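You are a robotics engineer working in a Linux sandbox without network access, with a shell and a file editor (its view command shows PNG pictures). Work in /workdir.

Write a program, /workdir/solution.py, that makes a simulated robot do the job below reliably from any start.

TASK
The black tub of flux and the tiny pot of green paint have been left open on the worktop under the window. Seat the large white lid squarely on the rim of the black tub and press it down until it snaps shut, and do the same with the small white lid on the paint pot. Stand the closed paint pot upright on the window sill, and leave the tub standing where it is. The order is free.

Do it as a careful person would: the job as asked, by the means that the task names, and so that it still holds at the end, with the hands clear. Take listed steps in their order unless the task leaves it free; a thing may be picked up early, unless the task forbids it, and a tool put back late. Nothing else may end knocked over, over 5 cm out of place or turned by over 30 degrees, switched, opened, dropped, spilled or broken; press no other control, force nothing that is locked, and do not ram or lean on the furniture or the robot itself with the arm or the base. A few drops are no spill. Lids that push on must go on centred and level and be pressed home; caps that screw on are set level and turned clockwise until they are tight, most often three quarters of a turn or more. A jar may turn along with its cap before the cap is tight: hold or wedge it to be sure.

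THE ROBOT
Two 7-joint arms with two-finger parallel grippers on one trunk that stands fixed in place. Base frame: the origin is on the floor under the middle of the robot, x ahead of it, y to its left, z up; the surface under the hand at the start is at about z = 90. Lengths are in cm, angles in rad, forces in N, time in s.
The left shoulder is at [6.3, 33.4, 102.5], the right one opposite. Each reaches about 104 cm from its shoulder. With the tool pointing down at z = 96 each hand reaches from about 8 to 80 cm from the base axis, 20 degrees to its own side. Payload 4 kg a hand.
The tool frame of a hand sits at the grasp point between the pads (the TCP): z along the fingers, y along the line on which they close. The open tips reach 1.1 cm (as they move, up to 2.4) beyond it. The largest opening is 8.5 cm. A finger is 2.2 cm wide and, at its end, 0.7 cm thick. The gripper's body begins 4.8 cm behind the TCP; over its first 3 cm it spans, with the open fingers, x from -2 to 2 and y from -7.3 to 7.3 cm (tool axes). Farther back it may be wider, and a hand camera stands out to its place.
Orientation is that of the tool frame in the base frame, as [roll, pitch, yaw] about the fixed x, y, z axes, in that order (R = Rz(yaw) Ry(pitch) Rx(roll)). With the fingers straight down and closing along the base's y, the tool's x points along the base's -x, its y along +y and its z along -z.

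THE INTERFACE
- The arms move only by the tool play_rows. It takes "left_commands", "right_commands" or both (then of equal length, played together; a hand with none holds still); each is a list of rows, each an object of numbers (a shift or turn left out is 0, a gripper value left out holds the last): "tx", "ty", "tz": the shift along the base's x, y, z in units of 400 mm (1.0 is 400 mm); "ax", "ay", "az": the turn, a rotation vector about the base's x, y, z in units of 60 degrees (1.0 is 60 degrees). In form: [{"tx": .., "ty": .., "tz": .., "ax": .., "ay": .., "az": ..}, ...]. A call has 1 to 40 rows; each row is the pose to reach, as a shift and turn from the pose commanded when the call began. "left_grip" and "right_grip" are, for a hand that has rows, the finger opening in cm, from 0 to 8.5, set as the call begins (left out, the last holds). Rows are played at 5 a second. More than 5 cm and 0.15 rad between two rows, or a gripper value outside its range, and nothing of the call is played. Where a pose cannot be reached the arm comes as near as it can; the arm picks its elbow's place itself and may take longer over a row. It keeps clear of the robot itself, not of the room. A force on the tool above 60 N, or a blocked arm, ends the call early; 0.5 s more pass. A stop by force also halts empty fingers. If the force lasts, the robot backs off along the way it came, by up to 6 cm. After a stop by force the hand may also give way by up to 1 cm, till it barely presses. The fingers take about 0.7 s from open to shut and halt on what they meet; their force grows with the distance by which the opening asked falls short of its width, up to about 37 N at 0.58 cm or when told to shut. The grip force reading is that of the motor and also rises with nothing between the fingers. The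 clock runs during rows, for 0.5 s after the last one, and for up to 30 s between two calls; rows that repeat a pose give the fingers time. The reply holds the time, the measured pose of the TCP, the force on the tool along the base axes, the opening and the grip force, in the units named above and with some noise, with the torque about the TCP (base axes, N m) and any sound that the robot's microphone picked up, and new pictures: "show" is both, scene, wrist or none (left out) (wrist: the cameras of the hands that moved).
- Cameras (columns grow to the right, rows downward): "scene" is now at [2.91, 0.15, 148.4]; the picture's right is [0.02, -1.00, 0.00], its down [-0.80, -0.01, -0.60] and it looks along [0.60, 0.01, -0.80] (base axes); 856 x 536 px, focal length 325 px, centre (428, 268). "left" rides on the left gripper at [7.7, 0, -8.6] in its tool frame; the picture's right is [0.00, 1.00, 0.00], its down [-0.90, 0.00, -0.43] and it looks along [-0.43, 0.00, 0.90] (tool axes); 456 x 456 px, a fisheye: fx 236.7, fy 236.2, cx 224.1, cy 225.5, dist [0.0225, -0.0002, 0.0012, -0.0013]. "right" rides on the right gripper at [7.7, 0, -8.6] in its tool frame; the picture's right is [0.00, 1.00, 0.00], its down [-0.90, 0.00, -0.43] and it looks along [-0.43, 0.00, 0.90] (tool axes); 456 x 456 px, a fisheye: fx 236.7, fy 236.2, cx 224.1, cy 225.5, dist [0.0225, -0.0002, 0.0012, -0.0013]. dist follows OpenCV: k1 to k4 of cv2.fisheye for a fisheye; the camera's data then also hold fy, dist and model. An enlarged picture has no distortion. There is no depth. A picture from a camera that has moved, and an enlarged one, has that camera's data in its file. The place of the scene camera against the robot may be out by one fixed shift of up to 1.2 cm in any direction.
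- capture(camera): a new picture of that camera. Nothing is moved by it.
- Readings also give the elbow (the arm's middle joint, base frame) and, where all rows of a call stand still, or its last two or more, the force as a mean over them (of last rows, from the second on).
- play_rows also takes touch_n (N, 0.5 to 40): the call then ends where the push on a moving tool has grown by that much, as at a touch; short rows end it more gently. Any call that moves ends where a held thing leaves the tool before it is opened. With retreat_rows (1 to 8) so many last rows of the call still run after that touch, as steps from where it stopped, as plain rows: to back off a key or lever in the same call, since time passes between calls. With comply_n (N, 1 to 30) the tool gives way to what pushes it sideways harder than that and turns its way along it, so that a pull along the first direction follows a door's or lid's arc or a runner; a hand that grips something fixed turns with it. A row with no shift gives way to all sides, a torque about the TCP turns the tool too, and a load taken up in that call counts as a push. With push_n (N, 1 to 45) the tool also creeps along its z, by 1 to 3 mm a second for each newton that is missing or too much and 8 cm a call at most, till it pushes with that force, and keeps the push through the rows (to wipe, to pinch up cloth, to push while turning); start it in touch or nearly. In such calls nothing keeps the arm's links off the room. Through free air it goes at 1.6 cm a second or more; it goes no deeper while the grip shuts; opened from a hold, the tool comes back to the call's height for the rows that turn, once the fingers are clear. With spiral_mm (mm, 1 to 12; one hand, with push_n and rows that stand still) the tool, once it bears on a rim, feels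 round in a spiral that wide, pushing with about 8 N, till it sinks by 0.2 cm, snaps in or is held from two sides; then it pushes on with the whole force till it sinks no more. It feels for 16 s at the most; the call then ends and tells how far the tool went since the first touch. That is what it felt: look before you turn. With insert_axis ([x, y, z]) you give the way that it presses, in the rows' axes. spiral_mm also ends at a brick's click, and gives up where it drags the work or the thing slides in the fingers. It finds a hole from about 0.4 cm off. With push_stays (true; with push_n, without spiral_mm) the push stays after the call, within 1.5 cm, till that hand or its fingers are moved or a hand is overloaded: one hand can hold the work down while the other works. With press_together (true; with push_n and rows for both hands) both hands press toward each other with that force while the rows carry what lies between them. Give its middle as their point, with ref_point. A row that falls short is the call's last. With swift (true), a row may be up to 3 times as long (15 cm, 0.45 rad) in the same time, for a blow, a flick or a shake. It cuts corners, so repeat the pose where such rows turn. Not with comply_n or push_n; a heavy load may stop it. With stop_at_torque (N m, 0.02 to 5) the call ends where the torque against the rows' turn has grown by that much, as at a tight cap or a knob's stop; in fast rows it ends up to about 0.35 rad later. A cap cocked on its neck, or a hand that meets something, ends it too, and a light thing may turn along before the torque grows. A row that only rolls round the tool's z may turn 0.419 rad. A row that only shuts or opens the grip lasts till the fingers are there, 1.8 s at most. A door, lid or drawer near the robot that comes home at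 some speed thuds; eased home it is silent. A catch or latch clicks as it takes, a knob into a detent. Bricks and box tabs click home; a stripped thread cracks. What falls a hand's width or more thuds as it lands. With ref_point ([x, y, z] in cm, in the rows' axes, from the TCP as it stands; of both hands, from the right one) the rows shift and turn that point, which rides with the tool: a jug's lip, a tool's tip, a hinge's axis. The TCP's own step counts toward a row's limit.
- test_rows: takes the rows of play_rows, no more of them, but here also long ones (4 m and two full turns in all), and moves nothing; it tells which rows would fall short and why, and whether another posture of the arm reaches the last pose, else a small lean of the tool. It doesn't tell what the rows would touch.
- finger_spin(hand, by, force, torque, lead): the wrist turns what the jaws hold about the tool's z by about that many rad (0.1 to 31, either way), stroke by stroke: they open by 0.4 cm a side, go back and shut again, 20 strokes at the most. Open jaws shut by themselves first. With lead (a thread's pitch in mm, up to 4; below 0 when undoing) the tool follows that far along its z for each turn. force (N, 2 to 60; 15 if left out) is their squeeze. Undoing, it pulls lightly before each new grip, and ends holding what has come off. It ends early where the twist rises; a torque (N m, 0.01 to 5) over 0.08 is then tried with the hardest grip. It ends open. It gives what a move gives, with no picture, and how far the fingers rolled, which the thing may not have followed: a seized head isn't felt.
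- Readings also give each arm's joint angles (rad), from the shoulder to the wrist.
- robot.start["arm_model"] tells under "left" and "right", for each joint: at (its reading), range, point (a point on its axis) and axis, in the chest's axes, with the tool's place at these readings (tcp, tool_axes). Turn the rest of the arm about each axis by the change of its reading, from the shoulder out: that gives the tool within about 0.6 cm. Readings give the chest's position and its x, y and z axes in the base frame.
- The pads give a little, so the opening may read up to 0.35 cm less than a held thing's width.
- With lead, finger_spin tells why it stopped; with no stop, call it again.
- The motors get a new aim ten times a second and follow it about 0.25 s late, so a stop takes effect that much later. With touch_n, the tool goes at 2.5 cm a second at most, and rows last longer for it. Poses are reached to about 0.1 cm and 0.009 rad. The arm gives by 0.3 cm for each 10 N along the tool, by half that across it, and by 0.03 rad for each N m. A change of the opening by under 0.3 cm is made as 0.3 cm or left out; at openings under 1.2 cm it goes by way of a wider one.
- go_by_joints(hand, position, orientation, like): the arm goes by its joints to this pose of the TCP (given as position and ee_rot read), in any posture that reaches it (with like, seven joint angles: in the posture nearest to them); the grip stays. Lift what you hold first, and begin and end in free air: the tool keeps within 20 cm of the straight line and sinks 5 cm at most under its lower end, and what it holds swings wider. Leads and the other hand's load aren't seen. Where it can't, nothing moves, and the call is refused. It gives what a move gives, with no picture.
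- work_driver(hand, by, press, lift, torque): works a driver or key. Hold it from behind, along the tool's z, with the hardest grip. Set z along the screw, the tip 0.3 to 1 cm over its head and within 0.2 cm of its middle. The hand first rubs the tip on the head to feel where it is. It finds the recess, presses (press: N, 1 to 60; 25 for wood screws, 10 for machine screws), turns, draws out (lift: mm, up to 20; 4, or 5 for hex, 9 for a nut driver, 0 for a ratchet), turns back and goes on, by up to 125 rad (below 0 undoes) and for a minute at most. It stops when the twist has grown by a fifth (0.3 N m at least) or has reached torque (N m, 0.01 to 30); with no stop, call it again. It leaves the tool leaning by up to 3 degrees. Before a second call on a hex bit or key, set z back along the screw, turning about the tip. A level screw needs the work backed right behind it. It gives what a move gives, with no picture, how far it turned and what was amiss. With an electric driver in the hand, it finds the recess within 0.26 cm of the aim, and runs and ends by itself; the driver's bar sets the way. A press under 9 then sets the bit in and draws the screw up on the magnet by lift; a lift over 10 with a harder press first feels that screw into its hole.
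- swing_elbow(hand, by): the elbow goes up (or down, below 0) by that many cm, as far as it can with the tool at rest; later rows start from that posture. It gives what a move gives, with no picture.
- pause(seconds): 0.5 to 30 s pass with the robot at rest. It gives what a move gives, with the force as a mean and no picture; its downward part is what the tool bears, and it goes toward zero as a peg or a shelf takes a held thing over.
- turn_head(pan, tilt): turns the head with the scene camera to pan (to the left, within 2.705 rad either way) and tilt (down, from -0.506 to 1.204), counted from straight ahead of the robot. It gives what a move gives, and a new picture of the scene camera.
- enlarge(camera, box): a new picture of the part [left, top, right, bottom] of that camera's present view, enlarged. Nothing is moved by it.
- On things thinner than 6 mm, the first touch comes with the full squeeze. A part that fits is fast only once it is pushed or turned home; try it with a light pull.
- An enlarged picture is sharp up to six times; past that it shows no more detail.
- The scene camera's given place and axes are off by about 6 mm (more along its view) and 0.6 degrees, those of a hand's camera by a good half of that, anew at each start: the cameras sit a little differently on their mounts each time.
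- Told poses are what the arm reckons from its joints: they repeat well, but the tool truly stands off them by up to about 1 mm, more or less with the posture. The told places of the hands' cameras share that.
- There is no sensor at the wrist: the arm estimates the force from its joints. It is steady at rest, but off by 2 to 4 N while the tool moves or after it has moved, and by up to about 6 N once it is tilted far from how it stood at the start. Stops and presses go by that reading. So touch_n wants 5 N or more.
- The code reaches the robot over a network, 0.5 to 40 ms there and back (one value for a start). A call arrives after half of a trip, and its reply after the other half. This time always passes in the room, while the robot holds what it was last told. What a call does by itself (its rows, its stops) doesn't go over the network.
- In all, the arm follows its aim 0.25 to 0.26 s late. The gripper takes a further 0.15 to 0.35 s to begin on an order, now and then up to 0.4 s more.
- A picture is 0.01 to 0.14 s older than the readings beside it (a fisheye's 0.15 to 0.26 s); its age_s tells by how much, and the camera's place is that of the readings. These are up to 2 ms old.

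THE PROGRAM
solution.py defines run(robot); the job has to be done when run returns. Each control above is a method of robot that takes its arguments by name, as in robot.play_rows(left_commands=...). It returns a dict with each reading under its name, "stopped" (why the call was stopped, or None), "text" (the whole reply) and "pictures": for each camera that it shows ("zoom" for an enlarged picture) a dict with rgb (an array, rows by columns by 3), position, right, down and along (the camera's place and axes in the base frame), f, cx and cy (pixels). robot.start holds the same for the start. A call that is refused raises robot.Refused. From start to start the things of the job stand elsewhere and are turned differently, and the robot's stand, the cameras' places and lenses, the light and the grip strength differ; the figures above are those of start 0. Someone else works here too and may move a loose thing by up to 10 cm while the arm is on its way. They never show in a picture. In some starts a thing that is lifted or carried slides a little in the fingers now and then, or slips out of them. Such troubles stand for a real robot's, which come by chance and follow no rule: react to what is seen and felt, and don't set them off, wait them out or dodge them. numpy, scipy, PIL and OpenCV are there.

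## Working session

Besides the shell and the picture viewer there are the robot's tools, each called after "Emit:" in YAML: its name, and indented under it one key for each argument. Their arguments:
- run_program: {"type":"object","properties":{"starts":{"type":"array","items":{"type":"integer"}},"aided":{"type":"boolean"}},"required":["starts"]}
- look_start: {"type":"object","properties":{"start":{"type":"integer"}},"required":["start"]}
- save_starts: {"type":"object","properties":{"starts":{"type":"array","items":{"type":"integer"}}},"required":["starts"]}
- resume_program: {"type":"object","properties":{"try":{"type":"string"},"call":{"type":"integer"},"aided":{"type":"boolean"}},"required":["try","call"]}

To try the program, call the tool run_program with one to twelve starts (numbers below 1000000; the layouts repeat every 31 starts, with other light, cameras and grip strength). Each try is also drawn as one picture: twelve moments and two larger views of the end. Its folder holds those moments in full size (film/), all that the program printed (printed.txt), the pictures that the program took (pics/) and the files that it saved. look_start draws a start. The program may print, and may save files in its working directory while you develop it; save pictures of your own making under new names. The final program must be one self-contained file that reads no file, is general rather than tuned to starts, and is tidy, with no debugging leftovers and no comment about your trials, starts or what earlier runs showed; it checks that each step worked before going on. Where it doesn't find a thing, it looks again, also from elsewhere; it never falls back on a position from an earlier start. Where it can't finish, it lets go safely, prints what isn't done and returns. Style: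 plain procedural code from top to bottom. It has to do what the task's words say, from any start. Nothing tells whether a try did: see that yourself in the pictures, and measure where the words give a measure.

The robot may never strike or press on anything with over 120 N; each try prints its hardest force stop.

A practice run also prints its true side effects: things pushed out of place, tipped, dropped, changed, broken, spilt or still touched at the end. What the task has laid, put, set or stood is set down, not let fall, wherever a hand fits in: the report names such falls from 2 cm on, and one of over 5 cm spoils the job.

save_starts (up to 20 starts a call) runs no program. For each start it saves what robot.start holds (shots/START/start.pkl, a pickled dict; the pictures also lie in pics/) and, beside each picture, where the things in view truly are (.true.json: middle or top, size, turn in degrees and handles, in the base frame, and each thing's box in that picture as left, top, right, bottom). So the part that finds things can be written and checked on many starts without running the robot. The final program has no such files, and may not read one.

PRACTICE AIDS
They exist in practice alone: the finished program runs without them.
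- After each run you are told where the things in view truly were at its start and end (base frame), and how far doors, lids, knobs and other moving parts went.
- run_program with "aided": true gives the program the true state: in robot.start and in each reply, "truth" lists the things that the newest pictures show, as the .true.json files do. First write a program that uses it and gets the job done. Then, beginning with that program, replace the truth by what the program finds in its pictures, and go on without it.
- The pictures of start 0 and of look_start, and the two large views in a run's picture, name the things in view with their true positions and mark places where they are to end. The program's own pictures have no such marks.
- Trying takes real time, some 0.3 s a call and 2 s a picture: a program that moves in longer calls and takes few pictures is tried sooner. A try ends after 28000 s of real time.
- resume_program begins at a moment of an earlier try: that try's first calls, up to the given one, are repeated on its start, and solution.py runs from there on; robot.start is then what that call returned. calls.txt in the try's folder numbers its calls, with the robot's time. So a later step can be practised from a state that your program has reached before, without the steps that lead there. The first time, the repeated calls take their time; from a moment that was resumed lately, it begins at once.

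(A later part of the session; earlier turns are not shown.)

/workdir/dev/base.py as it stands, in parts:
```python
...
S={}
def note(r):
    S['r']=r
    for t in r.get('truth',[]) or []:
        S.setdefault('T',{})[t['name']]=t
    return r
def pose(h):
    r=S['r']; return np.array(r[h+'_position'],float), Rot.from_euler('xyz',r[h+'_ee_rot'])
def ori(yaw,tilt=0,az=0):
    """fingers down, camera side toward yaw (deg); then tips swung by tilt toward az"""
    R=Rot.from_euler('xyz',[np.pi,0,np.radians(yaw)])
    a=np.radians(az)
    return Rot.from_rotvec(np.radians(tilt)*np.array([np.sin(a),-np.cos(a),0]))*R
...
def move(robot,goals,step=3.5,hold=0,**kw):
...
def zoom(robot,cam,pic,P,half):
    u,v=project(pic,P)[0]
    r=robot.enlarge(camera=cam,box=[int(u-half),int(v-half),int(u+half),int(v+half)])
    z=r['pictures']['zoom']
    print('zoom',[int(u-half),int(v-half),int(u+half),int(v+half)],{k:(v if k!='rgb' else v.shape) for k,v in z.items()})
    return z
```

```bash
cd /workdir; ls runs/004_start0 runs/004_start0/pics; head -c 3500 runs/004_start0/printed.txt; cat runs/004_start0/calls.txt | cut -c1-200
cat > dev/mont.py <<'EOF'
import sys
from PIL import Image, ImageDraw
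out=sys.argv[1]; cols=int(sys.argv[2]); w=int(sys.argv[3]); fs=sys.argv[4:]
ims=[Image.open(f).convert('RGB') for f in fs]
ims=[i.resize((w,int(i.height*w/i.width)),Image.LANCZOS) for i in ims]
h=max(i.height for i in ims)
W=Image.new('RGB',(w*cols,h*((len(ims)+cols-1)//cols)))
for k,i in enumerate(ims):
    ImageDraw.Draw(i).text((3,3),'/'.join(fs[k].split('/')[-3:]).replace('/pics','').replace('.png',''),fill=(255,0,0))
    W.paste(i,((k%cols)*w,(k//cols)*h))
W.save(out)
EOF
python3 dev/mont.py /tmp/a.png 4 456 runs/004_start0/pics/*zoom*.png
```

```text
runs/004_start0:
calls.txt
film
film.png
pics
printed.txt
solution.py

runs/004_start0/pics:
000_left.json
000_left.png
000_right.json
000_right.png
000_scene.json
000_scene.png
002_scene.json
002_scene.png
003_zoom.json
003_zoom.png
004_zoom.json
004_zoom.png
005_zoom.json
005_zoom.png
006_zoom.json
006_zoom.png
007_left.json
007_left.png
007_right.json
007_right.png
008_zoom.json
008_zoom.png
009_zoom.json
009_zoom.png
010_right.json
010_right.png
011_zoom.json
011_zoom.png
014_right.json
014_right.png
015_zoom.json
015_zoom.png
t4.4 left goal [ 35  45 122] err [0.04 0.04 0.  ] rot 0.004 F [-0.8, -2.4, 0.5] w 8.53 stop None
t4.4 right goal [ 35 -45 122] err [ 0.01  0.01 -0.04] rot 0.003 F [0.4, 0.9, -1.5] w 8.53 stop None
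t: 4.4
left_position: [35.04, 45.04, 122.0]
left_ee_rot: [-3.138, 0.0, 3.14]
left_contact_force: [-0.8, -2.4, 0.5]
left_ft_torque: [0.46, -0.21, 0.04]
left_gripper_width: 8.53
left_gripper_force: 0.2
left_joint angles: [1.492, -0.38, 1.292, 1.299, 0.387, 1.925, 3.061]
left_elbow: [5.8, 48.1, 141.81]
right_position: [35.01, -44.99, 121.96]
right_ee_rot: [3.14, -0.002, 3.141]
right_contact_force: [0.4, 0.9, -1.5]
right_ft_torque: [-0.25, 0.26, 0.07]
right_gripper_width: 8.53
right_gripper_force: 0.0
right_joint angles: [1.536, -0.428, 1.244, 1.3, 0.436, 1.951, 2.993]
right_elbow: [6.41, -49.9, 140.99]
left joints allow a turn about the tool's z of: [0.175, -6.283]
right joints allow a turn about the tool's z of: [6.283, -0.175]
chest position: [-0.0, -0.0, 102.47]
chest axes: [[1.0, 0.0, 0.0], [0.0, 1.0, 0.0001], [0.0, -0.0001, 1.0]]
head pan, tilt: [0.017, 0.922]
zoom [458, 280, 538, 360] {'position': array([ 3.7200e+00, -1.0000e-02,  1.4951e+02]), 'right': array([-0.001, -1.   ,  0.   ]), 'down': array([-7.159e-01,  7.000e-04, -6.982e-01]), 'along': array([ 6.982e-01, -7.000e-04, -7.159e-01]), 'f': 2177.1, 'cx': -41.0, 'cy': -80.4, 'age_s': 0.022, 'rgb': (536, 856, 3)}
zoom [319, 277, 399, 357] {'position': array([ 3.7200e+00, -1.0000e-02,  1.4951e+02]), 'right': array([-0.001, -1.   ,  0.   ]), 'down': array([-7.159e-01,  7.000e-04, -6.982e-01]), 'along': array([ 6.982e-01, -7.000e-04, -7.159e-01]), 'f': 2177.1, 'cx': 890.3, 'cy': -60.3, 'age_s': 0.038, 'rgb': (536, 856, 3)}
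zoom [496, 206, 576, 286] {'position': array([ 3.7200e+00, -1.0000e-02,  1.4951e+02]), 'right': array([-0.001, -1.   ,  0.   ]), 'down': array([-7.159e-01,  7.000e-04, -6.982e-01]), 'along': array([ 6.982e-01, -7.000e-04, -7.159e-01]), 'f': 2177.1, 'cx': -295.6, 'cy': 415.4, 'age_s': 0.022, 'rgb': (536, 856, 3)}
zoom [532, 277, 612, 357] {'position': array([ 3.7200e+00, -1.0000e-02,  1.4951e+02]), 'right': array([-0.001, -1.   ,  0.   ]), 'down': array([-7.159e-01,  7.000e-04, -6.982e-01]), 'along': array([ 6.982e-01, -7.000e-04, -7.159e-01]), 'f': 2177.1, 'cx': -536.8, 'cy': -60.3, 'age_s': 0.028, 'rgb': (536, 856, 3)}
t8.8 left goal [46.  15.  98.6] err [ 0.   -0.01 -0.03] rot 0.002 F [-0.9, -2.3, -1.5] w 8.53 stop None
t8.8 right goal [ 46.  -32.   96.6] err [ 0.    0.04 -0.03] rot 0.003 F [0.7, 1.0, 0.3] w 8.53 stop None
zoom [134, 133, 314, 313] {'position': array([ 38.25,  14.96, 107.15]), 'right': array([-5.e-04,  1.e+00,  4.e-04]), 'down': array([9.027e-01, 3.000e-04, 4.303e-01]), 'along': array([ 4.303e-01,  5.000e-04, -9.027e-01]), 'f': 543.2, 'cx': 228.1, 'cy': 234.8, 'age_s': 0.2, 'rgb': (456, 456, 3)}
zoom [164, 174, 284, 294] {'position': array([ 38.34, -32.  , 105.18]), 'right': array([-6.0e-04,  1.0e+00, -1.1e-03]), 'down': array([0.9029, 0.001 , 0.4298]), 'along': array([ 4.298e-01, -7.000e-04, -9.029e-01]), 'f': 857.4, 'cx': 228.2, 'cy': 194.2, 'age_s': 0.236, 'rgb': (456, 456, 3)}
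t10.4 right goal [ 61.9 -28.5 100.6] err [ 0.05  0.01 -0.01] rot 0.004 F [-0.2, -1.0, -0.9] w 8.53 stop None
zoom [164, 214, 284, 334] {'position': array([ 54.32, -28.57, 109.21]), 'right': array([-1.2e-03,  1.0e+00,  4.0e-04]), 'down': array([0.9044, 0.001 , 0.4267]), 'along': array([ 4.267e-01,  8.000e-04, -9.044e-01]), 'f': 821.0, 'cx': 228.2, 'cy': 41.8, 'age_s': 0.238, 'r1 4.4 s play_rows
2 5.5 s turn_head
3 5.5 s enlarge
4 5.6 s enlarge
5 5.6 s enlarge
6 5.7 s enlarge
7 8.8 s play_rows
8 8.8 s enlarge
9 8.8 s enlarge
10 10.4 s play_rows
11 10.4 s enlarge
12 12.0 s play_rows
13 14.1 s play_rows
14 14.1 s enlarge
15 14.2 s test_rows
```

View /tmp/a.png

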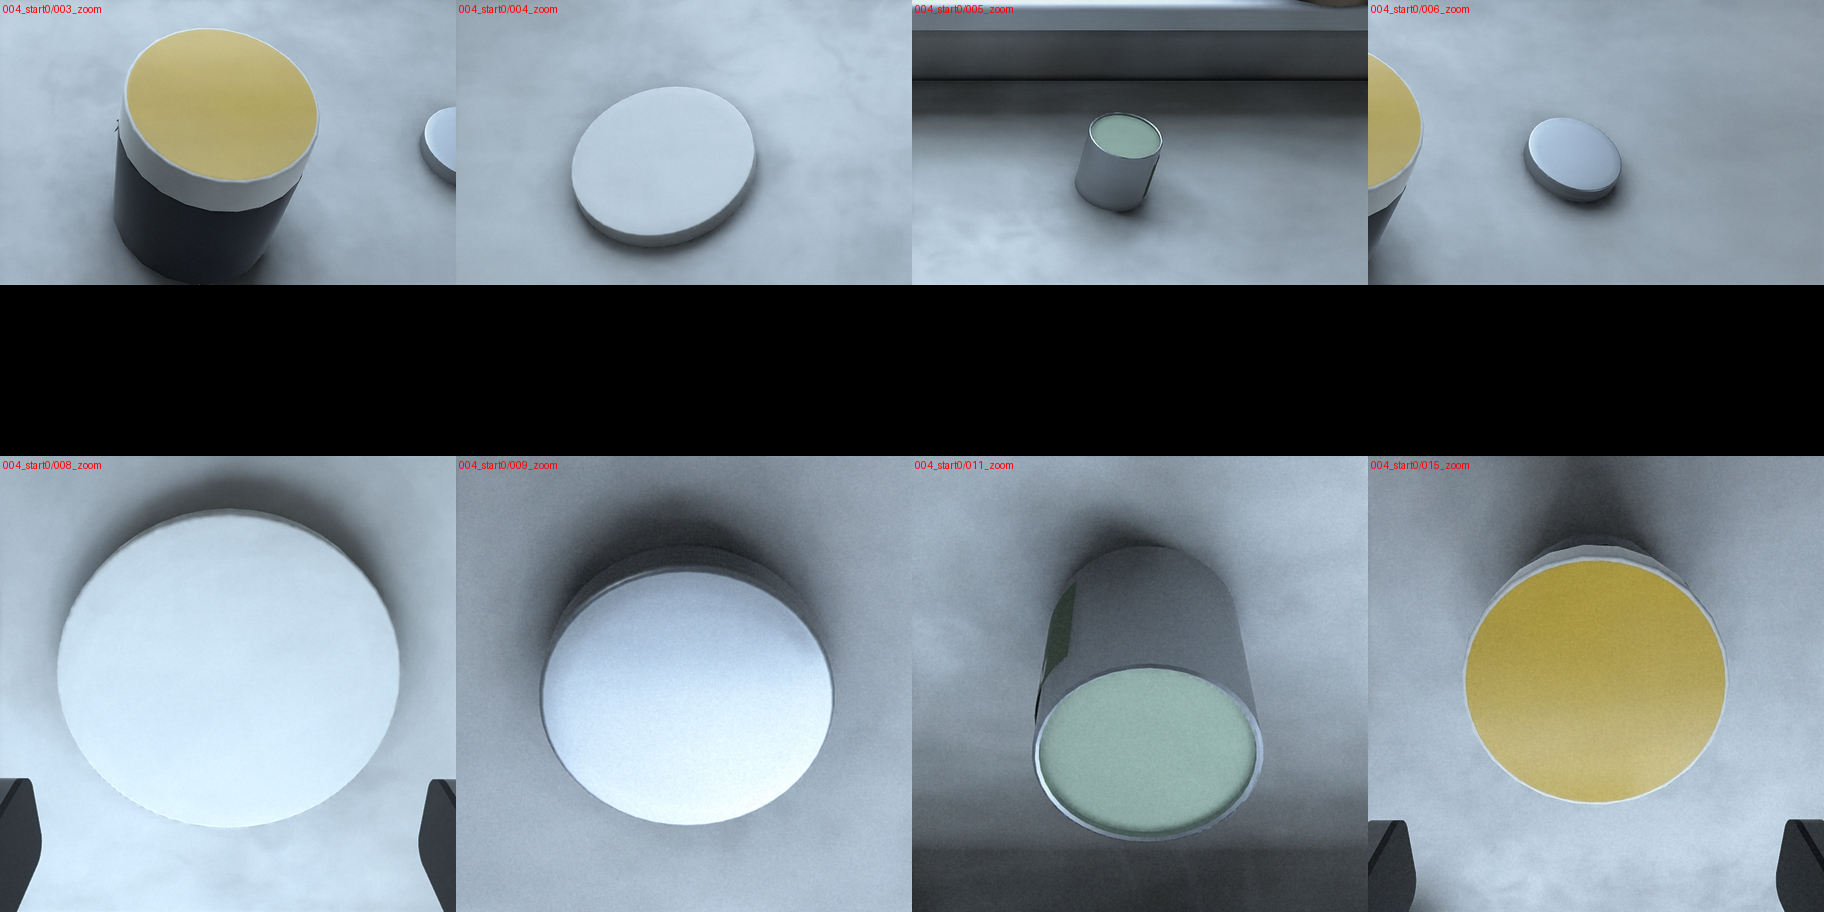

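```bash
cd /workdir; cat >> dev/base.py <<'EOF'
def tr(name):
    t=S['T'][name]; print('    truth',name,t['centre'],'tilt',t.get('tilt'),'yaw',t.get('yaw'),t.get('foot_top_z'),{k:v for k,v in t.items() if k not in('name','centre','tilt','yaw','foot_top_z','size','box')}); return np.array(t['centre'])
def extra(r):
    known=('t:','left_','right_','chest','head','left joints','right joints')
    print('    extra',[l for l in r['text'].split('\n') if not l.startswith(known)])
def grip(robot,h,w,n=1,**kw):
    r=note(robot.play_rows(**{h+'_commands':[{}]*n,h+'_grip':w},**kw)); print('grip',h,w,'->',r[h+'_gripper_width'],r[h+'_gripper_force'],r[h+'_contact_force']); return r
TUB,BIG,POT,SM='flux tub','flux tub lid','paint tester pot','paint tester pot lid'
EOF
cat dev/base.py > solution.py; cat >> solution.py <<'EOF'
def run(robot):
    note(robot.start); T=S['T']
    l=tr(SM);pot=tr(POT)
    h='right';R=ori(180)
    move(robot,{'left':([35,35,122],ori(180)),h:(l+[0,0,8],R)},show='wrist')
    l=tr(SM)
    move(robot,{h:([l[0],l[1],92.25],R)},right_grip=7.2)
    grip(robot,h,5.2); tr(SM)
    move(robot,{h:([l[0],l[1],100],R)}); l2=tr(SM)
    off=pose(h)[0]-l2; print('off',off)
    r=move(robot,{h:([pot[0]+off[0],pot[1]+off[1],100],R)},show='wrist'); pot=tr(POT); tr(SM)
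    zoom(robot,h,r['pictures'][h],pot+[0,0,3],80)
    for z in np.arange(97.8,96.0,-0.2):
        r=move(robot,{h:([pot[0]+off[0],pot[1]+off[1],z],R)},hold=2); tr(SM); extra(r)
        if r[h+'_contact_force'][2]>7: break
    grip(robot,h,7.2); tr(SM); tr(POT)
    r=move(robot,{h:([pot[0],pot[1],102],R)},show='wrist'); zoom(robot,h,r['pictures'][h],pot+[0,0,3],70)
    grip(robot,h,0)
    r=move(robot,{h:([pot[0],pot[1],97],R)},touch_n=6); tr(SM); extra(r)
    for f in (10,15,20,25,30,35,40,45):
        r=note(robot.play_rows(right_commands=[{}]*6,push_n=f)); print(f,pose(h)[0],r[h+'_contact_force'],r['t']); tr(SM); extra(r)
    r=move(robot,{h:([pot[0],pot[1],104],R)},show='wrist'); zoom(robot,h,r['pictures'][h],pot+[0,0,3],70); tr(SM); tr(POT)
EOF
```

```text
(no output)
```

Emit:
run_program:
  starts: [0]
  aided: true

```text
start 0: the program ran to its end; ended at 40 s after 29 calls; force stops 0; side effects: none; picture: runs/005_start0/film.png
truly, at the start (base frame, cm): flux tub middle [41.7, -14.1, 95.6], turned 125.0 degrees; paint tester pot middle [66.9, -28.5, 92.6], turned 8.0 degrees; garden window sill top [83.0, -7.5, 99.6], turned -90.0 degrees; flux tub lid middle [46.0, 15.0, 90.6], turned -90.0 degrees; paint tester pot lid middle [46.0, -32.0, 90.6], turned -90.0 degrees
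truly, at the end (base frame, cm): flux tub middle [41.7, -14.1, 95.6], turned 125.0 degrees; paint tester pot middle [66.9, -28.5, 92.6], turned 8.0 degrees; garden window sill top [83.0, -7.5, 99.6], turned -90.0 degrees; paint tester pot lid middle [66.9, -28.5, 94.9], turned -90.0 degrees; masking tape middle [82.8, -46.0, 101.9], turned -90.0 degrees; mug middle [34.4, 56.7, 94.5], turned 110.0 degrees; flux tub lid middle [46.0, 15.0, 90.6], turned -90.0 degrees; stubby screwdriver middle [79.5, 13.0, 101.2], turned -85.0 degrees
ay([-0.0039,  1.    ,  0.    ]), 'down': array([0.9023, 0.0035, 0.4312]), 'along': array([ 0.4312,  0.0017, -0.9023]), 'f': 723.3, 'cx': 224.7, 'cy': 198.7, 'age_s': 0.23, 'rgb': (456, 456, 3)}
grip right 0 -> 0.0 29.1 [0.7, 0.1, -1.0]
t25.7 right goal [ 66.9 -28.5  97. ] err [0.01 0.06 1.04] rot 0.004 F [0.2, -1.2, 0.2] w 0.0 stop stopped in row 2 (right hand): the force on the tool changed by as much as was asked; the commanded pose now lies on the row's line, as far along as the tool got
    truth paint tester pot lid [66.9, -28.5, 95.0] tilt 0 yaw -90.0 [94.4, 95.6] {}
    extra ["stopped in row 2 (right hand): the force on the tool changed by as much as was asked; the commanded pose now lies on the row's line, as far along as the tool got"]
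10 [ 66.91 -28.47  98.  ] [-0.7, -0.8, 9.6] 27.4
    truth paint tester pot lid [66.9, -28.5, 95.0] tilt 0 yaw -90.0 [94.4, 95.6] {}
    extra []
15 [ 66.9  -28.42  97.99] [-1.8, -1.8, 15.4] 29.1
    truth paint tester pot lid [66.9, -28.5, 95.0] tilt 0 yaw -90.0 [94.4, 95.6] {}
    extra []
20 [ 66.86 -28.45  97.92] [-2.1, -1.8, 19.0] 30.9
    truth paint tester pot lid [66.9, -28.5, 94.9] tilt 0 yaw -90.0 [94.3, 95.5] {}
    extra ['heard: snap']
25 [ 66.86 -28.45  97.92] [-3.1, -2.2, 24.6] 32.6
    truth paint tester pot lid [66.9, -28.5, 94.9] tilt 0 yaw -90.0 [94.3, 95.5] {}
    extra []
30 [ 66.86 -28.45  97.91] [-4.0, -2.7, 30.2] 34.3
    truth paint tester pot lid [66.9, -28.5, 94.9] tilt 0 yaw -90.0 [94.3, 95.5] {}
    extra []
35 [ 66.86 -28.44  97.91] [-4.9, -3.0, 34.6] 36.0
    truth paint tester pot lid [66.9, -28.5, 94.9] tilt 0 yaw -90.0 [94.3, 95.5] {}
    extra []
40 [ 66.86 -28.44  97.9 ] [-5.8, -3.4, 40.3] 37.8
    truth paint tester pot lid [66.9, -28.5, 94.9] tilt 0 yaw -90.0 [94.3, 95.5] {}
    extra []
45 [ 66.86 -28.44  97.9 ] [-6.5, -2.6, 44.4] 39.5
    truth paint tester pot lid [66.9, -28.5, 94.9] tilt 0 yaw -90.0 [94.3, 95.5] {}
    extra []
t40.4 right goal [ 66.9 -28.5 104. ] err [ 0.04 -0.11 -3.21] rot 0.020 F [0.7, 0.2, -2.6] w 0.0 stop None
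zoom [156, 170, 296, 310] {'position': array([ 59.46, -28.64, 109.52]), 'right': array([0.0048, 1.    , 0.0026]), 'down': array([ 0.9108, -0.0054,  0.4129]), 'along': array([ 4.129e-01,  3.000e-04, -9.108e-01]), 'f': 718.4, 'cx': 221.2, 'cy': 178.1, 'age_s': 0.236, 'rgb': (456, 456, 3)}
    truth paint tester pot lid [66.9, -28.5, 94.9] tilt 0 yaw -90.0 [94.3, 95.5] {}
    truth paint tester pot [66.9, -28.5, 92.6] tilt 0 yaw 8.0 [90.0, 95.2] {}
```

```bash
cd /workdir; grep -v "^zoom\|extra \[\]" runs/005_start0/printed.txt | head -44 | cut -c1-170; python3 dev/mont.py /tmp/a.png 3 456 runs/005_start0/pics/*zoom*.png
```

```text
    truth paint tester pot lid [46.0, -32.0, 90.6] tilt 0 yaw -90.0 [90.0, 91.2] {}
    truth paint tester pot [66.9, -28.5, 92.6] tilt 0 yaw 8.0 [90.0, 95.2] {}
t3.8 left goal [ 35  35 122] err [ 0.01 -0.03  0.05] rot 0.002 F [-0.1, -1.4, 1.7] w 8.53 stop None
t3.8 right goal [ 46.  -32.   98.6] err [ 0.01  0.02 -0.04] rot 0.002 F [-0.6, -0.3, 1.1] w 8.53 stop None
    truth paint tester pot lid [46.0, -32.0, 90.6] tilt 0 yaw -90.0 [90.0, 91.2] {}
t5.0 right goal [ 46.   -32.    92.25] err [-0.03  0.05  0.03] rot 0.002 F [1.5, -0.8, -1.4] w 7.24 stop None
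grip right 5.2 -> 5.75 22.6 [1.5, -1.0, -1.5]
    truth paint tester pot lid [46.0, -31.9, 90.6] tilt 0 yaw -90.0 [90.0, 91.2] {}
t8.2 right goal [ 46. -32. 100.] err [ 0.04 -0.02  0.04] rot 0.005 F [1.4, 0.6, -1.5] w 5.75 stop None
    truth paint tester pot lid [46.1, -32.0, 98.4] tilt 0 yaw -90.0 [97.8, 99.0] {}
off [-0.06 -0.02  1.64]
t10.2 right goal [ 66.84 -28.52 100.  ] err [-0.04 -0.02 -0.08] rot 0.006 F [-0.9, -2.5, 1.6] w 5.75 stop None
    truth paint tester pot [66.9, -28.5, 92.6] tilt 0 yaw 8.0 [90.0, 95.2] {}
    truth paint tester pot lid [66.8, -28.6, 98.2] tilt 0 yaw -90.0 [97.6, 98.8] {}
t11.4 right goal [ 66.84 -28.52  97.8 ] err [ 0.02 -0.01 -0.02] rot 0.008 F [0.8, -1.3, -0.1] w 5.75 stop None
    truth paint tester pot lid [66.9, -28.5, 96.1] tilt 0 yaw -90.0 [95.5, 96.7] {}
t12.5 right goal [ 66.84 -28.52  97.6 ] err [0.02 0.   0.09] rot 0.005 F [0.2, -1.6, -0.2] w 5.75 stop None
    truth paint tester pot lid [66.9, -28.5, 96.0] tilt 0 yaw -90.0 [95.4, 96.6] {}
t13.7 right goal [ 66.84 -28.52  97.4 ] err [ 0.03  0.   -0.04] rot 0.008 F [0.1, 0.0, -1.0] w 5.75 stop None
    truth paint tester pot lid [66.9, -28.5, 95.6] tilt 0 yaw -90.0 [95.0, 96.3] {}
t14.8 right goal [ 66.84 -28.52  97.2 ] err [-0.07  0.    0.04] rot 0.005 F [0.8, -0.3, -0.6] w 5.75 stop None
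    truth paint tester pot lid [66.8, -28.5, 95.5] tilt 0 yaw -90.0 [94.9, 96.2] {}
t15.9 right goal [ 66.84 -28.52  97.  ] err [ 0.04  0.   -0.01] rot 0.005 F [1.2, -0.8, -0.6] w 5.75 stop None
    truth paint tester pot lid [66.9, -28.5, 95.3] tilt 0 yaw -90.0 [94.7, 95.9] {}
t17.1 right goal [ 66.84 -28.52  96.8 ] err [ 0.03 -0.01 -0.01] rot 0.007 F [1.7, 0.0, 0.5] w 5.75 stop None
    truth paint tester pot lid [66.9, -28.5, 95.1] tilt 0 yaw -90.0 [94.5, 95.7] {}
t18.2 right goal [ 66.84 -28.52  96.6 ] err [-0.04 -0.02  0.15] rot 0.006 F [0.5, -0.8, 1.9] w 5.75 stop None
    truth paint tester pot lid [66.8, -28.5, 95.0] tilt 0 yaw -90.0 [94.4, 95.6] {}
t19.3 right goal [ 66.84 -28.52  96.4 ] err [-0.02  0.02  0.34] rot 0.006 F [-0.7, -0.9, 7.7] w 5.75 stop None
    truth paint tester pot lid [66.8, -28.5, 95.0] tilt 0 yaw -90.0 [94.4, 95.6] {}
grip right 7.2 -> 7.24 0.1 [-0.2, -0.9, 0.5]
    truth paint tester pot lid [66.8, -28.5, 95.0] tilt 0 yaw -90.0 [94.4, 95.6] {}
    truth paint tester pot [66.8, -28.5, 92.6] tilt 0 yaw 8.0 [90.0, 95.2] {}
t21.8 right goal [ 66.9 -28.5 102. ] err [ 0.03 -0.05 -0.49] rot 0.004 F [0.2, 0.9, -1.7] w 7.24 stop None
grip right 0 -> 0.0 29.1 [0.7, 0.1, -1.0]
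t25.7 right goal [ 66.9 -28.5  97. ] err [0.01 0.06 1.04] rot 0.004 F [0.2, -1.2, 0.2] w 0.0 stop stopped in row 2 (right hand): the force on the tool changed by as much 
    truth paint tester pot lid [66.9, -28.5, 95.0] tilt 0 yaw -90.0 [94.4, 95.6] {}
    extra ["stopped in row 2 (right hand): the force on the tool changed by as much as was asked; the commanded pose now lies on the row's line, as far along as the tool 
10 [ 66.91 -28.47  98.  ] [-0.7, -0.8, 9.6] 27.4
    truth paint tester pot lid [66.9, -28.5, 95.0] tilt 0 yaw -90.0 [94.4, 95.6] {}
15 [ 66.9  -28.42  97.99] [-1.8, -1.8, 15.4] 29.1
    truth paint tester pot lid [66.9, -28.5, 95.0] tilt 0 yaw -90.0 [94.4, 95.6] {}
20 [ 66.86 -28.45  97.92] [-2.1, -1.8, 19.0] 30.9
    truth paint tester pot lid [66.9, -28.5, 94.9] tilt 0 yaw -90.0 [94.3, 95.5] {}
```

View /tmp/a.png

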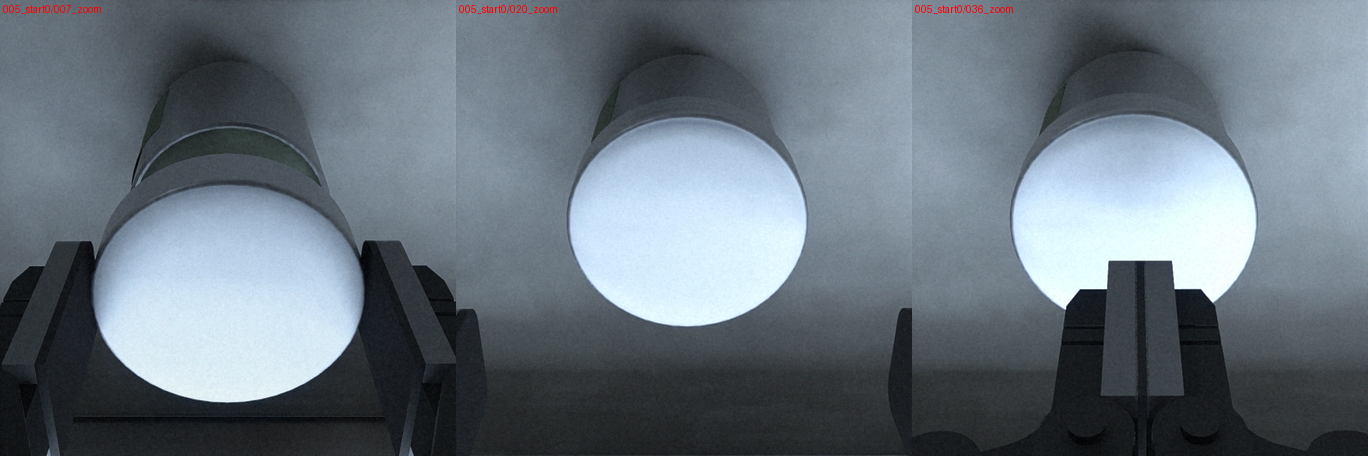

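```bash
cd /workdir; cat >> dev/base.py <<'EOF'
def roll(robot,d,**kw):
    n=int(np.ceil(max(abs(v) for v in d.values())/22))
    a={h+'_commands':[{'az':v/60*i/n} for i in range(1,n+1)] for h,v in d.items()}
    r=note(robot.play_rows(**a,**kw))
    for h in d: print('roll',h,r[h+'_ee_rot'],r[h+'_position'],r[h+'_joint angles'],r['stopped'])
    return r
EOF
cat dev/base.py > solution.py; cat >> solution.py <<'EOF'
def run(robot):
    note(robot.start); T=S['T']
    move(robot,{'left':([42,35,118],ori(180)),'right':([42,-25,118],ori(180))})
    r=note(robot.turn_head(pan=0,tilt=0.8))
    roll(robot,{'left':270,'right':-270},left_grip=0,right_grip=0,show='both')
    L=tr(BIG);tub=tr(TUB)
    th=45 if tub[0]>72 else 25 if tub[0]>60 else 0
    sp=8
    Rs={'left':Rot.from_euler('z',-sp,degrees=True)*ori(90,th,0),'right':Rot.from_euler('z',sp,degrees=True)*ori(-90,th,0)}
    def goals(c,gap,dz):
        g={}
        for h,R in Rs.items():
            M=R.as_matrix()
            low=0.7*np.sin(np.radians(th))
            tip=np.array([c[0],c[1],0])+M[:,0]*(5.6+1.1+gap); tip[2]=90.2+low+dz
            g[h]=(tip-M[:,2]*2.42,R)
        return g
    r=move(robot,goals(L,2.5,18)); print(r['left_joint angles'],r['right_joint angles'],r['left_elbow'],r['right_elbow'])
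    r=move(robot,goals(L,2.5,4),show='both'); L=tr(BIG)
    r=move(robot,goals(L,0.8,0),step=1.5);tr(BIG)
    r=move(robot,goals(L,0.0,0),step=0.3);tr(BIG);extra(r)
    mid=(pose('left')[0]-pose('right')[0])/2
    def carry(d,n,**kw):
        rows=[dict(tx=d[0]/40*i/n,ty=d[1]/40*i/n,tz=d[2]/40*i/n) for i in range(1,n+1)]
        r=note(robot.play_rows(left_commands=rows,right_commands=rows,push_n=8,press_together=True,ref_point=[float(v) for v in mid],**kw))
        print('carry',d,r['t'],r['left_position'],r['right_position'],r['left_contact_force'],r['right_contact_force']); extra(r); return r
    carry([0,0,0],8);tr(BIG)
    carry([0,0,3],5,show='both');tr(BIG)
    carry([0,0,11],8);L=tr(BIG);tub=tr(TUB)
    carry([tub[0]-L[0],tub[1]-L[1],0],20,show='both');L=tr(BIG);tub=tr(TUB)
    carry([tub[0]-L[0],tub[1]-L[1],102.2-L[2]],5);L=tr(BIG);tub=tr(TUB)
    carry([tub[0]-L[0],tub[1]-L[1],0],3);L=tr(BIG);tub=tr(TUB)
    for i in range(4):
        carry([0,0,-0.4],3);L=tr(BIG);tub=tr(TUB)
    r=note(robot.play_rows(left_commands=[{'ty':0.02},{'ty':0.04},{'ty':0.06}],right_commands=[{'ty':-0.02},{'ty':-0.04},{'ty':-0.06}],show='both'));tr(BIG);tr(TUB)
EOF
```

```text
(no output)
```

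Emit:
run_program:
  starts: [26]
  aided: true

```text
start 26: the program ran to its end; ended at 36 s after 18 calls; force stops 0; side effects: none; picture: runs/006_start26/film.png
truly, at the start (base frame, cm): flux tub middle [80.7, -6.2, 95.6], turned -52.0 degrees; paint tester pot middle [75.3, -26.4, 92.6], turned -70.0 degrees; garden window sill top [93.0, 2.5, 99.6], turned -90.0 degrees; paint tester pot lid middle [56.0, -22.0, 90.6], turned -90.0 degrees; flux tub lid middle [56.0, 25.0, 90.6], turned -90.0 degrees
truly, at the end (base frame, cm): flux tub middle [80.6, -6.2, 95.6], turned -52.0 degrees; paint tester pot middle [75.3, -26.4, 92.6], turned -70.0 degrees; garden window sill top [93.0, 2.5, 99.6], turned -90.0 degrees; flux tub lid middle [80.6, -6.2, 101.0], turned -90.0 degrees; stubby screwdriver middle [89.5, 23.0, 101.2], turned -85.0 degrees; masking tape middle [92.8, -36.0, 101.9], turned -90.0 degrees; paint tester pot lid middle [56.0, -22.0, 90.6], turned -90.0 degrees; crumpled rag middle [97.4, 34.1, 103.8]
 [56.1, 25.0, 93.6] tilt 0 yaw -89.0 [92.9, 94.3] {}
carry [0, 0, 11] 23.4 [55.26, 31.88, 106.45] [55.31, 18.13, 106.46] [1.2, 6.2, -2.2] [-1.8, -8.5, -0.7]
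    extra []
    truth flux tub lid [56.1, 25.0, 104.7] tilt 1 yaw -90.0 [103.9, 105.4] {}
    truth flux tub [80.7, -6.2, 95.6] tilt 0 yaw -52.0 [90.0, 101.2] {}
carry [np.float64(24.6), np.float64(-31.2), 0] 28.0 [79.88, 0.59, 106.35] [79.89, -13.09, 106.49] [0.5, 5.8, -1.9] [-2.9, -7.6, 0.0]
    extra []
    truth flux tub lid [80.7, -6.3, 104.6] tilt 3 yaw -90.0 [103.7, 105.5] {}
    truth flux tub [80.7, -6.2, 95.6] tilt 0 yaw -52.0 [90.0, 101.2] {}
carry [np.float64(0.0), np.float64(0.09999999999999964), np.float64(-2.3999999999999915)] 29.5 [79.99, 0.74, 103.98] [79.94, -12.91, 104.17] [2.1, 7.6, -1.3] [-1.2, -8.5, 2.3]
    extra []
    truth flux tub lid [80.8, -6.1, 102.2] tilt 3 yaw -90.0 [101.2, 103.2] {}
    truth flux tub [80.7, -6.2, 95.6] tilt 0 yaw -52.0 [90.0, 101.2] {}
carry [np.float64(-0.09999999999999432), np.float64(-0.10000000000000053), 0] 30.6 [79.89, 0.67, 103.95] [79.84, -13.01, 104.15] [2.5, 7.9, -1.5] [-1.2, -8.6, 1.9]
    extra []
    truth flux tub lid [80.7, -6.2, 102.2] tilt 3 yaw -90.0 [101.2, 103.2] {}
    truth flux tub [80.7, -6.2, 95.6] tilt 0 yaw -52.0 [90.0, 101.2] {}
carry [0, 0, -0.4] 31.7 [79.88, 0.66, 103.57] [79.79, -13.0, 103.73] [2.5, 7.1, -1.3] [-1.3, -9.2, 1.3]
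    extra []
    truth flux tub lid [80.6, -6.2, 101.8] tilt 3 yaw -91.0 [100.8, 102.8] {}
    truth flux tub [80.7, -6.2, 95.6] tilt 0 yaw -52.0 [90.0, 101.2] {}
carry [0, 0, -0.4] 32.8 [79.85, 0.71, 103.07] [79.76, -12.96, 103.27] [1.9, 6.9, -1.3] [-0.9, -8.7, 1.3]
    extra []
    truth flux tub lid [80.6, -6.1, 101.3] tilt 3 yaw -91.0 [100.3, 102.3] {}
    truth flux tub [80.7, -6.2, 95.6] tilt 0 yaw -52.0 [90.0, 101.2] {}
carry [0, 0, -0.4] 33.9 [79.86, 0.65, 102.86] [79.84, -13.04, 103.01] [2.2, 6.3, 0.1] [0.2, -8.8, 2.0]
    extra []
    truth flux tub lid [80.6, -6.2, 101.1] tilt 2 yaw -90.0 [100.3, 102.0] {}
    truth flux tub [80.7, -6.2, 95.6] tilt 0 yaw -52.0 [90.0, 101.2] {}
carry [0, 0, -0.4] 35.0 [79.88, 0.65, 102.82] [79.91, -13.03, 102.79] [1.6, 6.9, 2.8] [-1.3, -9.4, 3.4]
    extra []
    truth flux tub lid [80.7, -6.2, 101.0] tilt 0 yaw -90.0 [100.4, 101.6] {}
    truth flux tub [80.7, -6.2, 95.6] tilt 0 yaw -52.0 [90.0, 101.2] {}
    truth flux tub lid [80.6, -6.2, 101.0] tilt 0 yaw -90.0 [100.4, 101.6] {}
    truth flux tub [80.6, -6.2, 95.6] tilt 0 yaw -52.0 [90.0, 101.2] {}
```

```bash
cd /workdir; grep -v "^zoom\|extra \[\]" runs/006_start26/printed.txt | head -26 | cut -c1-230; ls runs/006_start26/pics/*.png | tr '\n' ' '; python3 dev/mont.py /tmp/a.png 3 560 $(ls runs/006_start26/pics/*.png | tail -12 | awk '{a[NR]=$0} END{for(i=1;i<=NR;i++) print a[i]}')
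```

```text
t3.1 left goal [ 42  35 118] err [0.06 0.04 0.02] rot 0.001 F [0.0, -0.5, -1.5] w 8.53 stop None
t3.1 right goal [ 42 -25 118] err [0.01 0.01 0.02] rot 0.003 F [-1.0, 1.2, 0.3] w 8.53 stop None
roll left [3.14, 0.0, 1.573] [42.0, 34.95, 117.98] [0.791, 0.155, 1.045, 1.33, -0.136, 1.73, -1.346] None
roll right [-3.138, 0.002, -1.569] [42.03, -25.0, 118.01] [0.716, 0.14, 0.614, 1.299, -0.082, 1.724, -1.688] None
    truth flux tub lid [56.0, 25.0, 90.6] tilt 0 yaw -90.0 [90.0, 91.2] {}
    truth flux tub [80.7, -6.2, 95.6] tilt 0 yaw -52.0 [90.0, 101.2] {}
t12.8 left goal [ 55.59  34.35 110.41] err [-0.04 -0.05  0.05] rot 0.006 F [0.3, 0.0, -0.2] w 0.0 stop None
t12.8 right goal [ 55.59  15.65 110.41] err [-0.02 -0.    0.01] rot 0.007 F [-2.6, -1.4, 0.9] w 0.0 stop None
[1.021, -0.098, 1.11, 2.009, -0.237, 0.426, -1.126] [1.312, 0.599, 0.553, 1.19, 0.302, 0.866, -2.496] [4.88, 36.39, 144.41] [12.69, -9.9, 137.01]
t15.2 left goal [55.59 34.35 96.41] err [ 0.01  0.16 -0.04] rot 0.006 F [1.2, -0.5, -0.2] w 0.0 stop None
t15.2 right goal [55.59 15.65 96.41] err [-0.02  0.03  0.01] rot 0.007 F [-1.8, -2.4, 1.3] w 0.0 stop None
    truth flux tub lid [56.0, 25.0, 90.6] tilt 0 yaw -90.0 [90.0, 91.2] {}
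t16.4 left goal [55.35 32.67 92.41] err [ 0.08 -0.05 -0.03] rot 0.003 F [1.9, 0.9, -1.3] w 0.0 stop None
t16.4 right goal [55.35 17.33 92.41] err [ 0.05 -0.06 -0.07] rot 0.006 F [-1.0, -1.9, 2.1] w 0.0 stop None
    truth flux tub lid [56.0, 25.0, 90.6] tilt 0 yaw -90.0 [90.0, 91.2] {}
t17.6 left goal [55.24 31.87 92.41] err [-0.05  0.01  0.04] rot 0.003 F [2.1, 2.0, -2.0] w 0.0 stop None
t17.6 right goal [55.24 18.13 92.41] err [-0.04  0.   -0.03] rot 0.007 F [-1.8, -2.9, 1.8] w 0.0 stop None
    truth flux tub lid [56.0, 25.0, 90.6] tilt 0 yaw -90.0 [90.0, 91.2] {}
carry [0, 0, 0] 19.7 [55.24, 31.81, 92.42] [55.36, 18.11, 92.4] [1.3, 7.0, -2.1] [-2.5, -8.5, 1.2]
    truth flux tub lid [56.1, 25.0, 90.6] tilt 0 yaw -90.0 [90.0, 91.2] {}
carry [0, 0, 3] 21.2 [55.14, 31.84, 95.45] [55.39, 18.11, 95.36] [1.2, 8.4, -1.9] [-2.0, -8.3, 0.3]
    truth flux tub lid [56.1, 25.0, 93.6] tilt 0 yaw -89.0 [92.9, 94.3] {}
carry [0, 0, 11] 23.4 [55.26, 31.88, 106.45] [55.31, 18.13, 106.46] [1.2, 6.2, -2.2] [-1.8, -8.5, -0.7]
    truth flux tub lid [56.1, 25.0, 104.7] tilt 1 yaw -90.0 [103.9, 105.4] {}
    truth flux tub [80.7, -6.2, 95.6] tilt 0 yaw -52.0 [90.0, 101.2] {}
carry [np.float64(24.6), np.float64(-31.2), 0] 28.0 [79.88, 0.59, 106.35] [79.89, -13.09, 106.49] [0.5, 5.8, -1.9] [-2.9, -7.6, 0.0]
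runs/006_start26/pics/000_left.png runs/006_start26/pics/000_right.png runs/006_start26/pics/000_scene.png runs/006_start26/pics/002_scene.png runs/006_start26/pics/003_left.png runs/006_start26/pics/003_right.png runs/006_start26/pics/003_scene.png runs/006_start26/pics/005_left.png runs/006_start26/pics/005_right.png runs/006_start26/pics/005_scene.png runs/006_start26/pics/009_left.png runs/006_start26/pics/009_right.png runs/006_start26/pics/009_scene.png runs/006_start26/pics/011_left.png runs/006_start26/pics/011_right.png runs/006_start26/pics/011_scene.png runs/006_start26/pics/019_left.png runs/006_start26/pics/019_right.png runs/006_start26/pics/019_scene.png 
```

View /tmp/a.png

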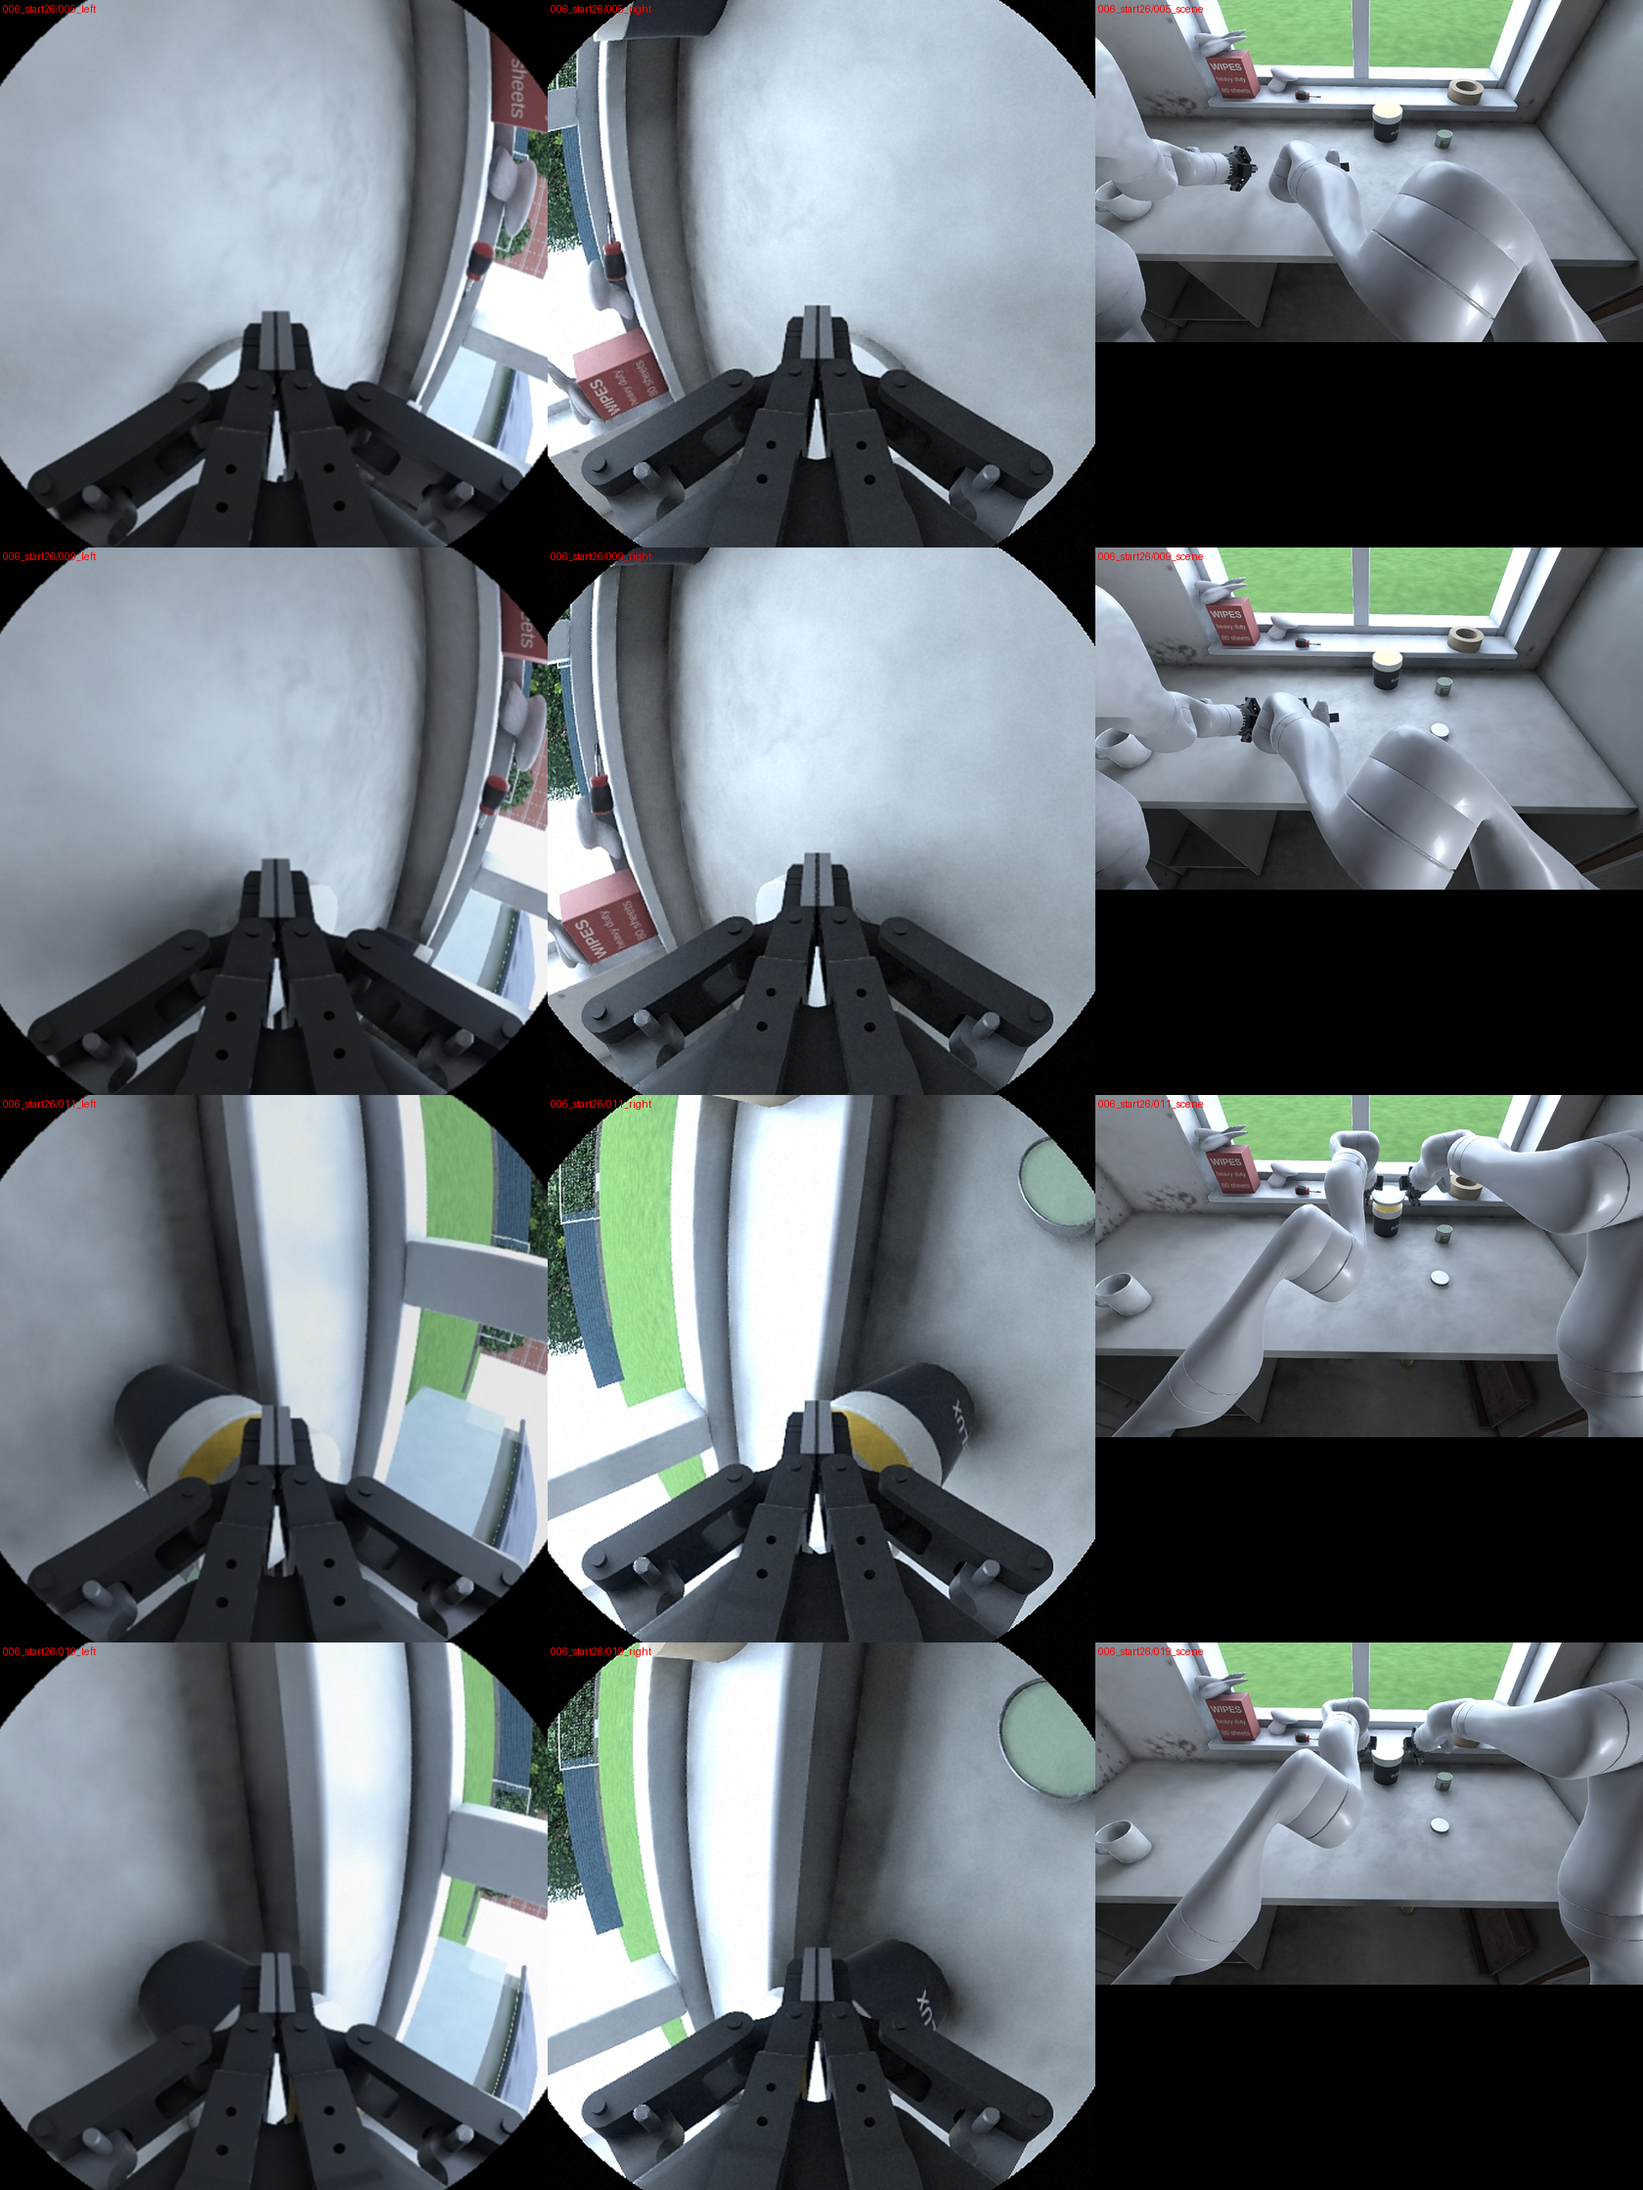

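```bash
cd /workdir; cat dev/base.py > solution.py; cat >> solution.py <<'EOF'
def run(robot):
    note(robot.start)
    move(robot,{'left':([42,35,118],ori(180)),'right':([42,-25,118],ori(180))})
    r=note(robot.turn_head(pan=0,tilt=0.7))
    roll(robot,{'left':180,'right':-180},left_grip=0,right_grip=0)
    r=move(robot,{'left':([45,40,118],ori(0)),'right':([45,-3,112],ori(0,-20,0))},show='scene')
    zoom(robot,'scene',r['pictures']['scene'],[45,-3,116],50)
    r=move(robot,{'right':([45,-3,112],ori(90,-20,0))},show='scene')
    zoom(robot,'scene',r['pictures']['scene'],[45,-3,116],50)
    r=move(robot,{'right':([45,-3,112],ori(0,-20,0))},show='scene',right_grip=6)
    zoom(robot,'scene',r['pictures']['scene'],[45,-3,116],50)
EOF
```

```text
(no output)
```

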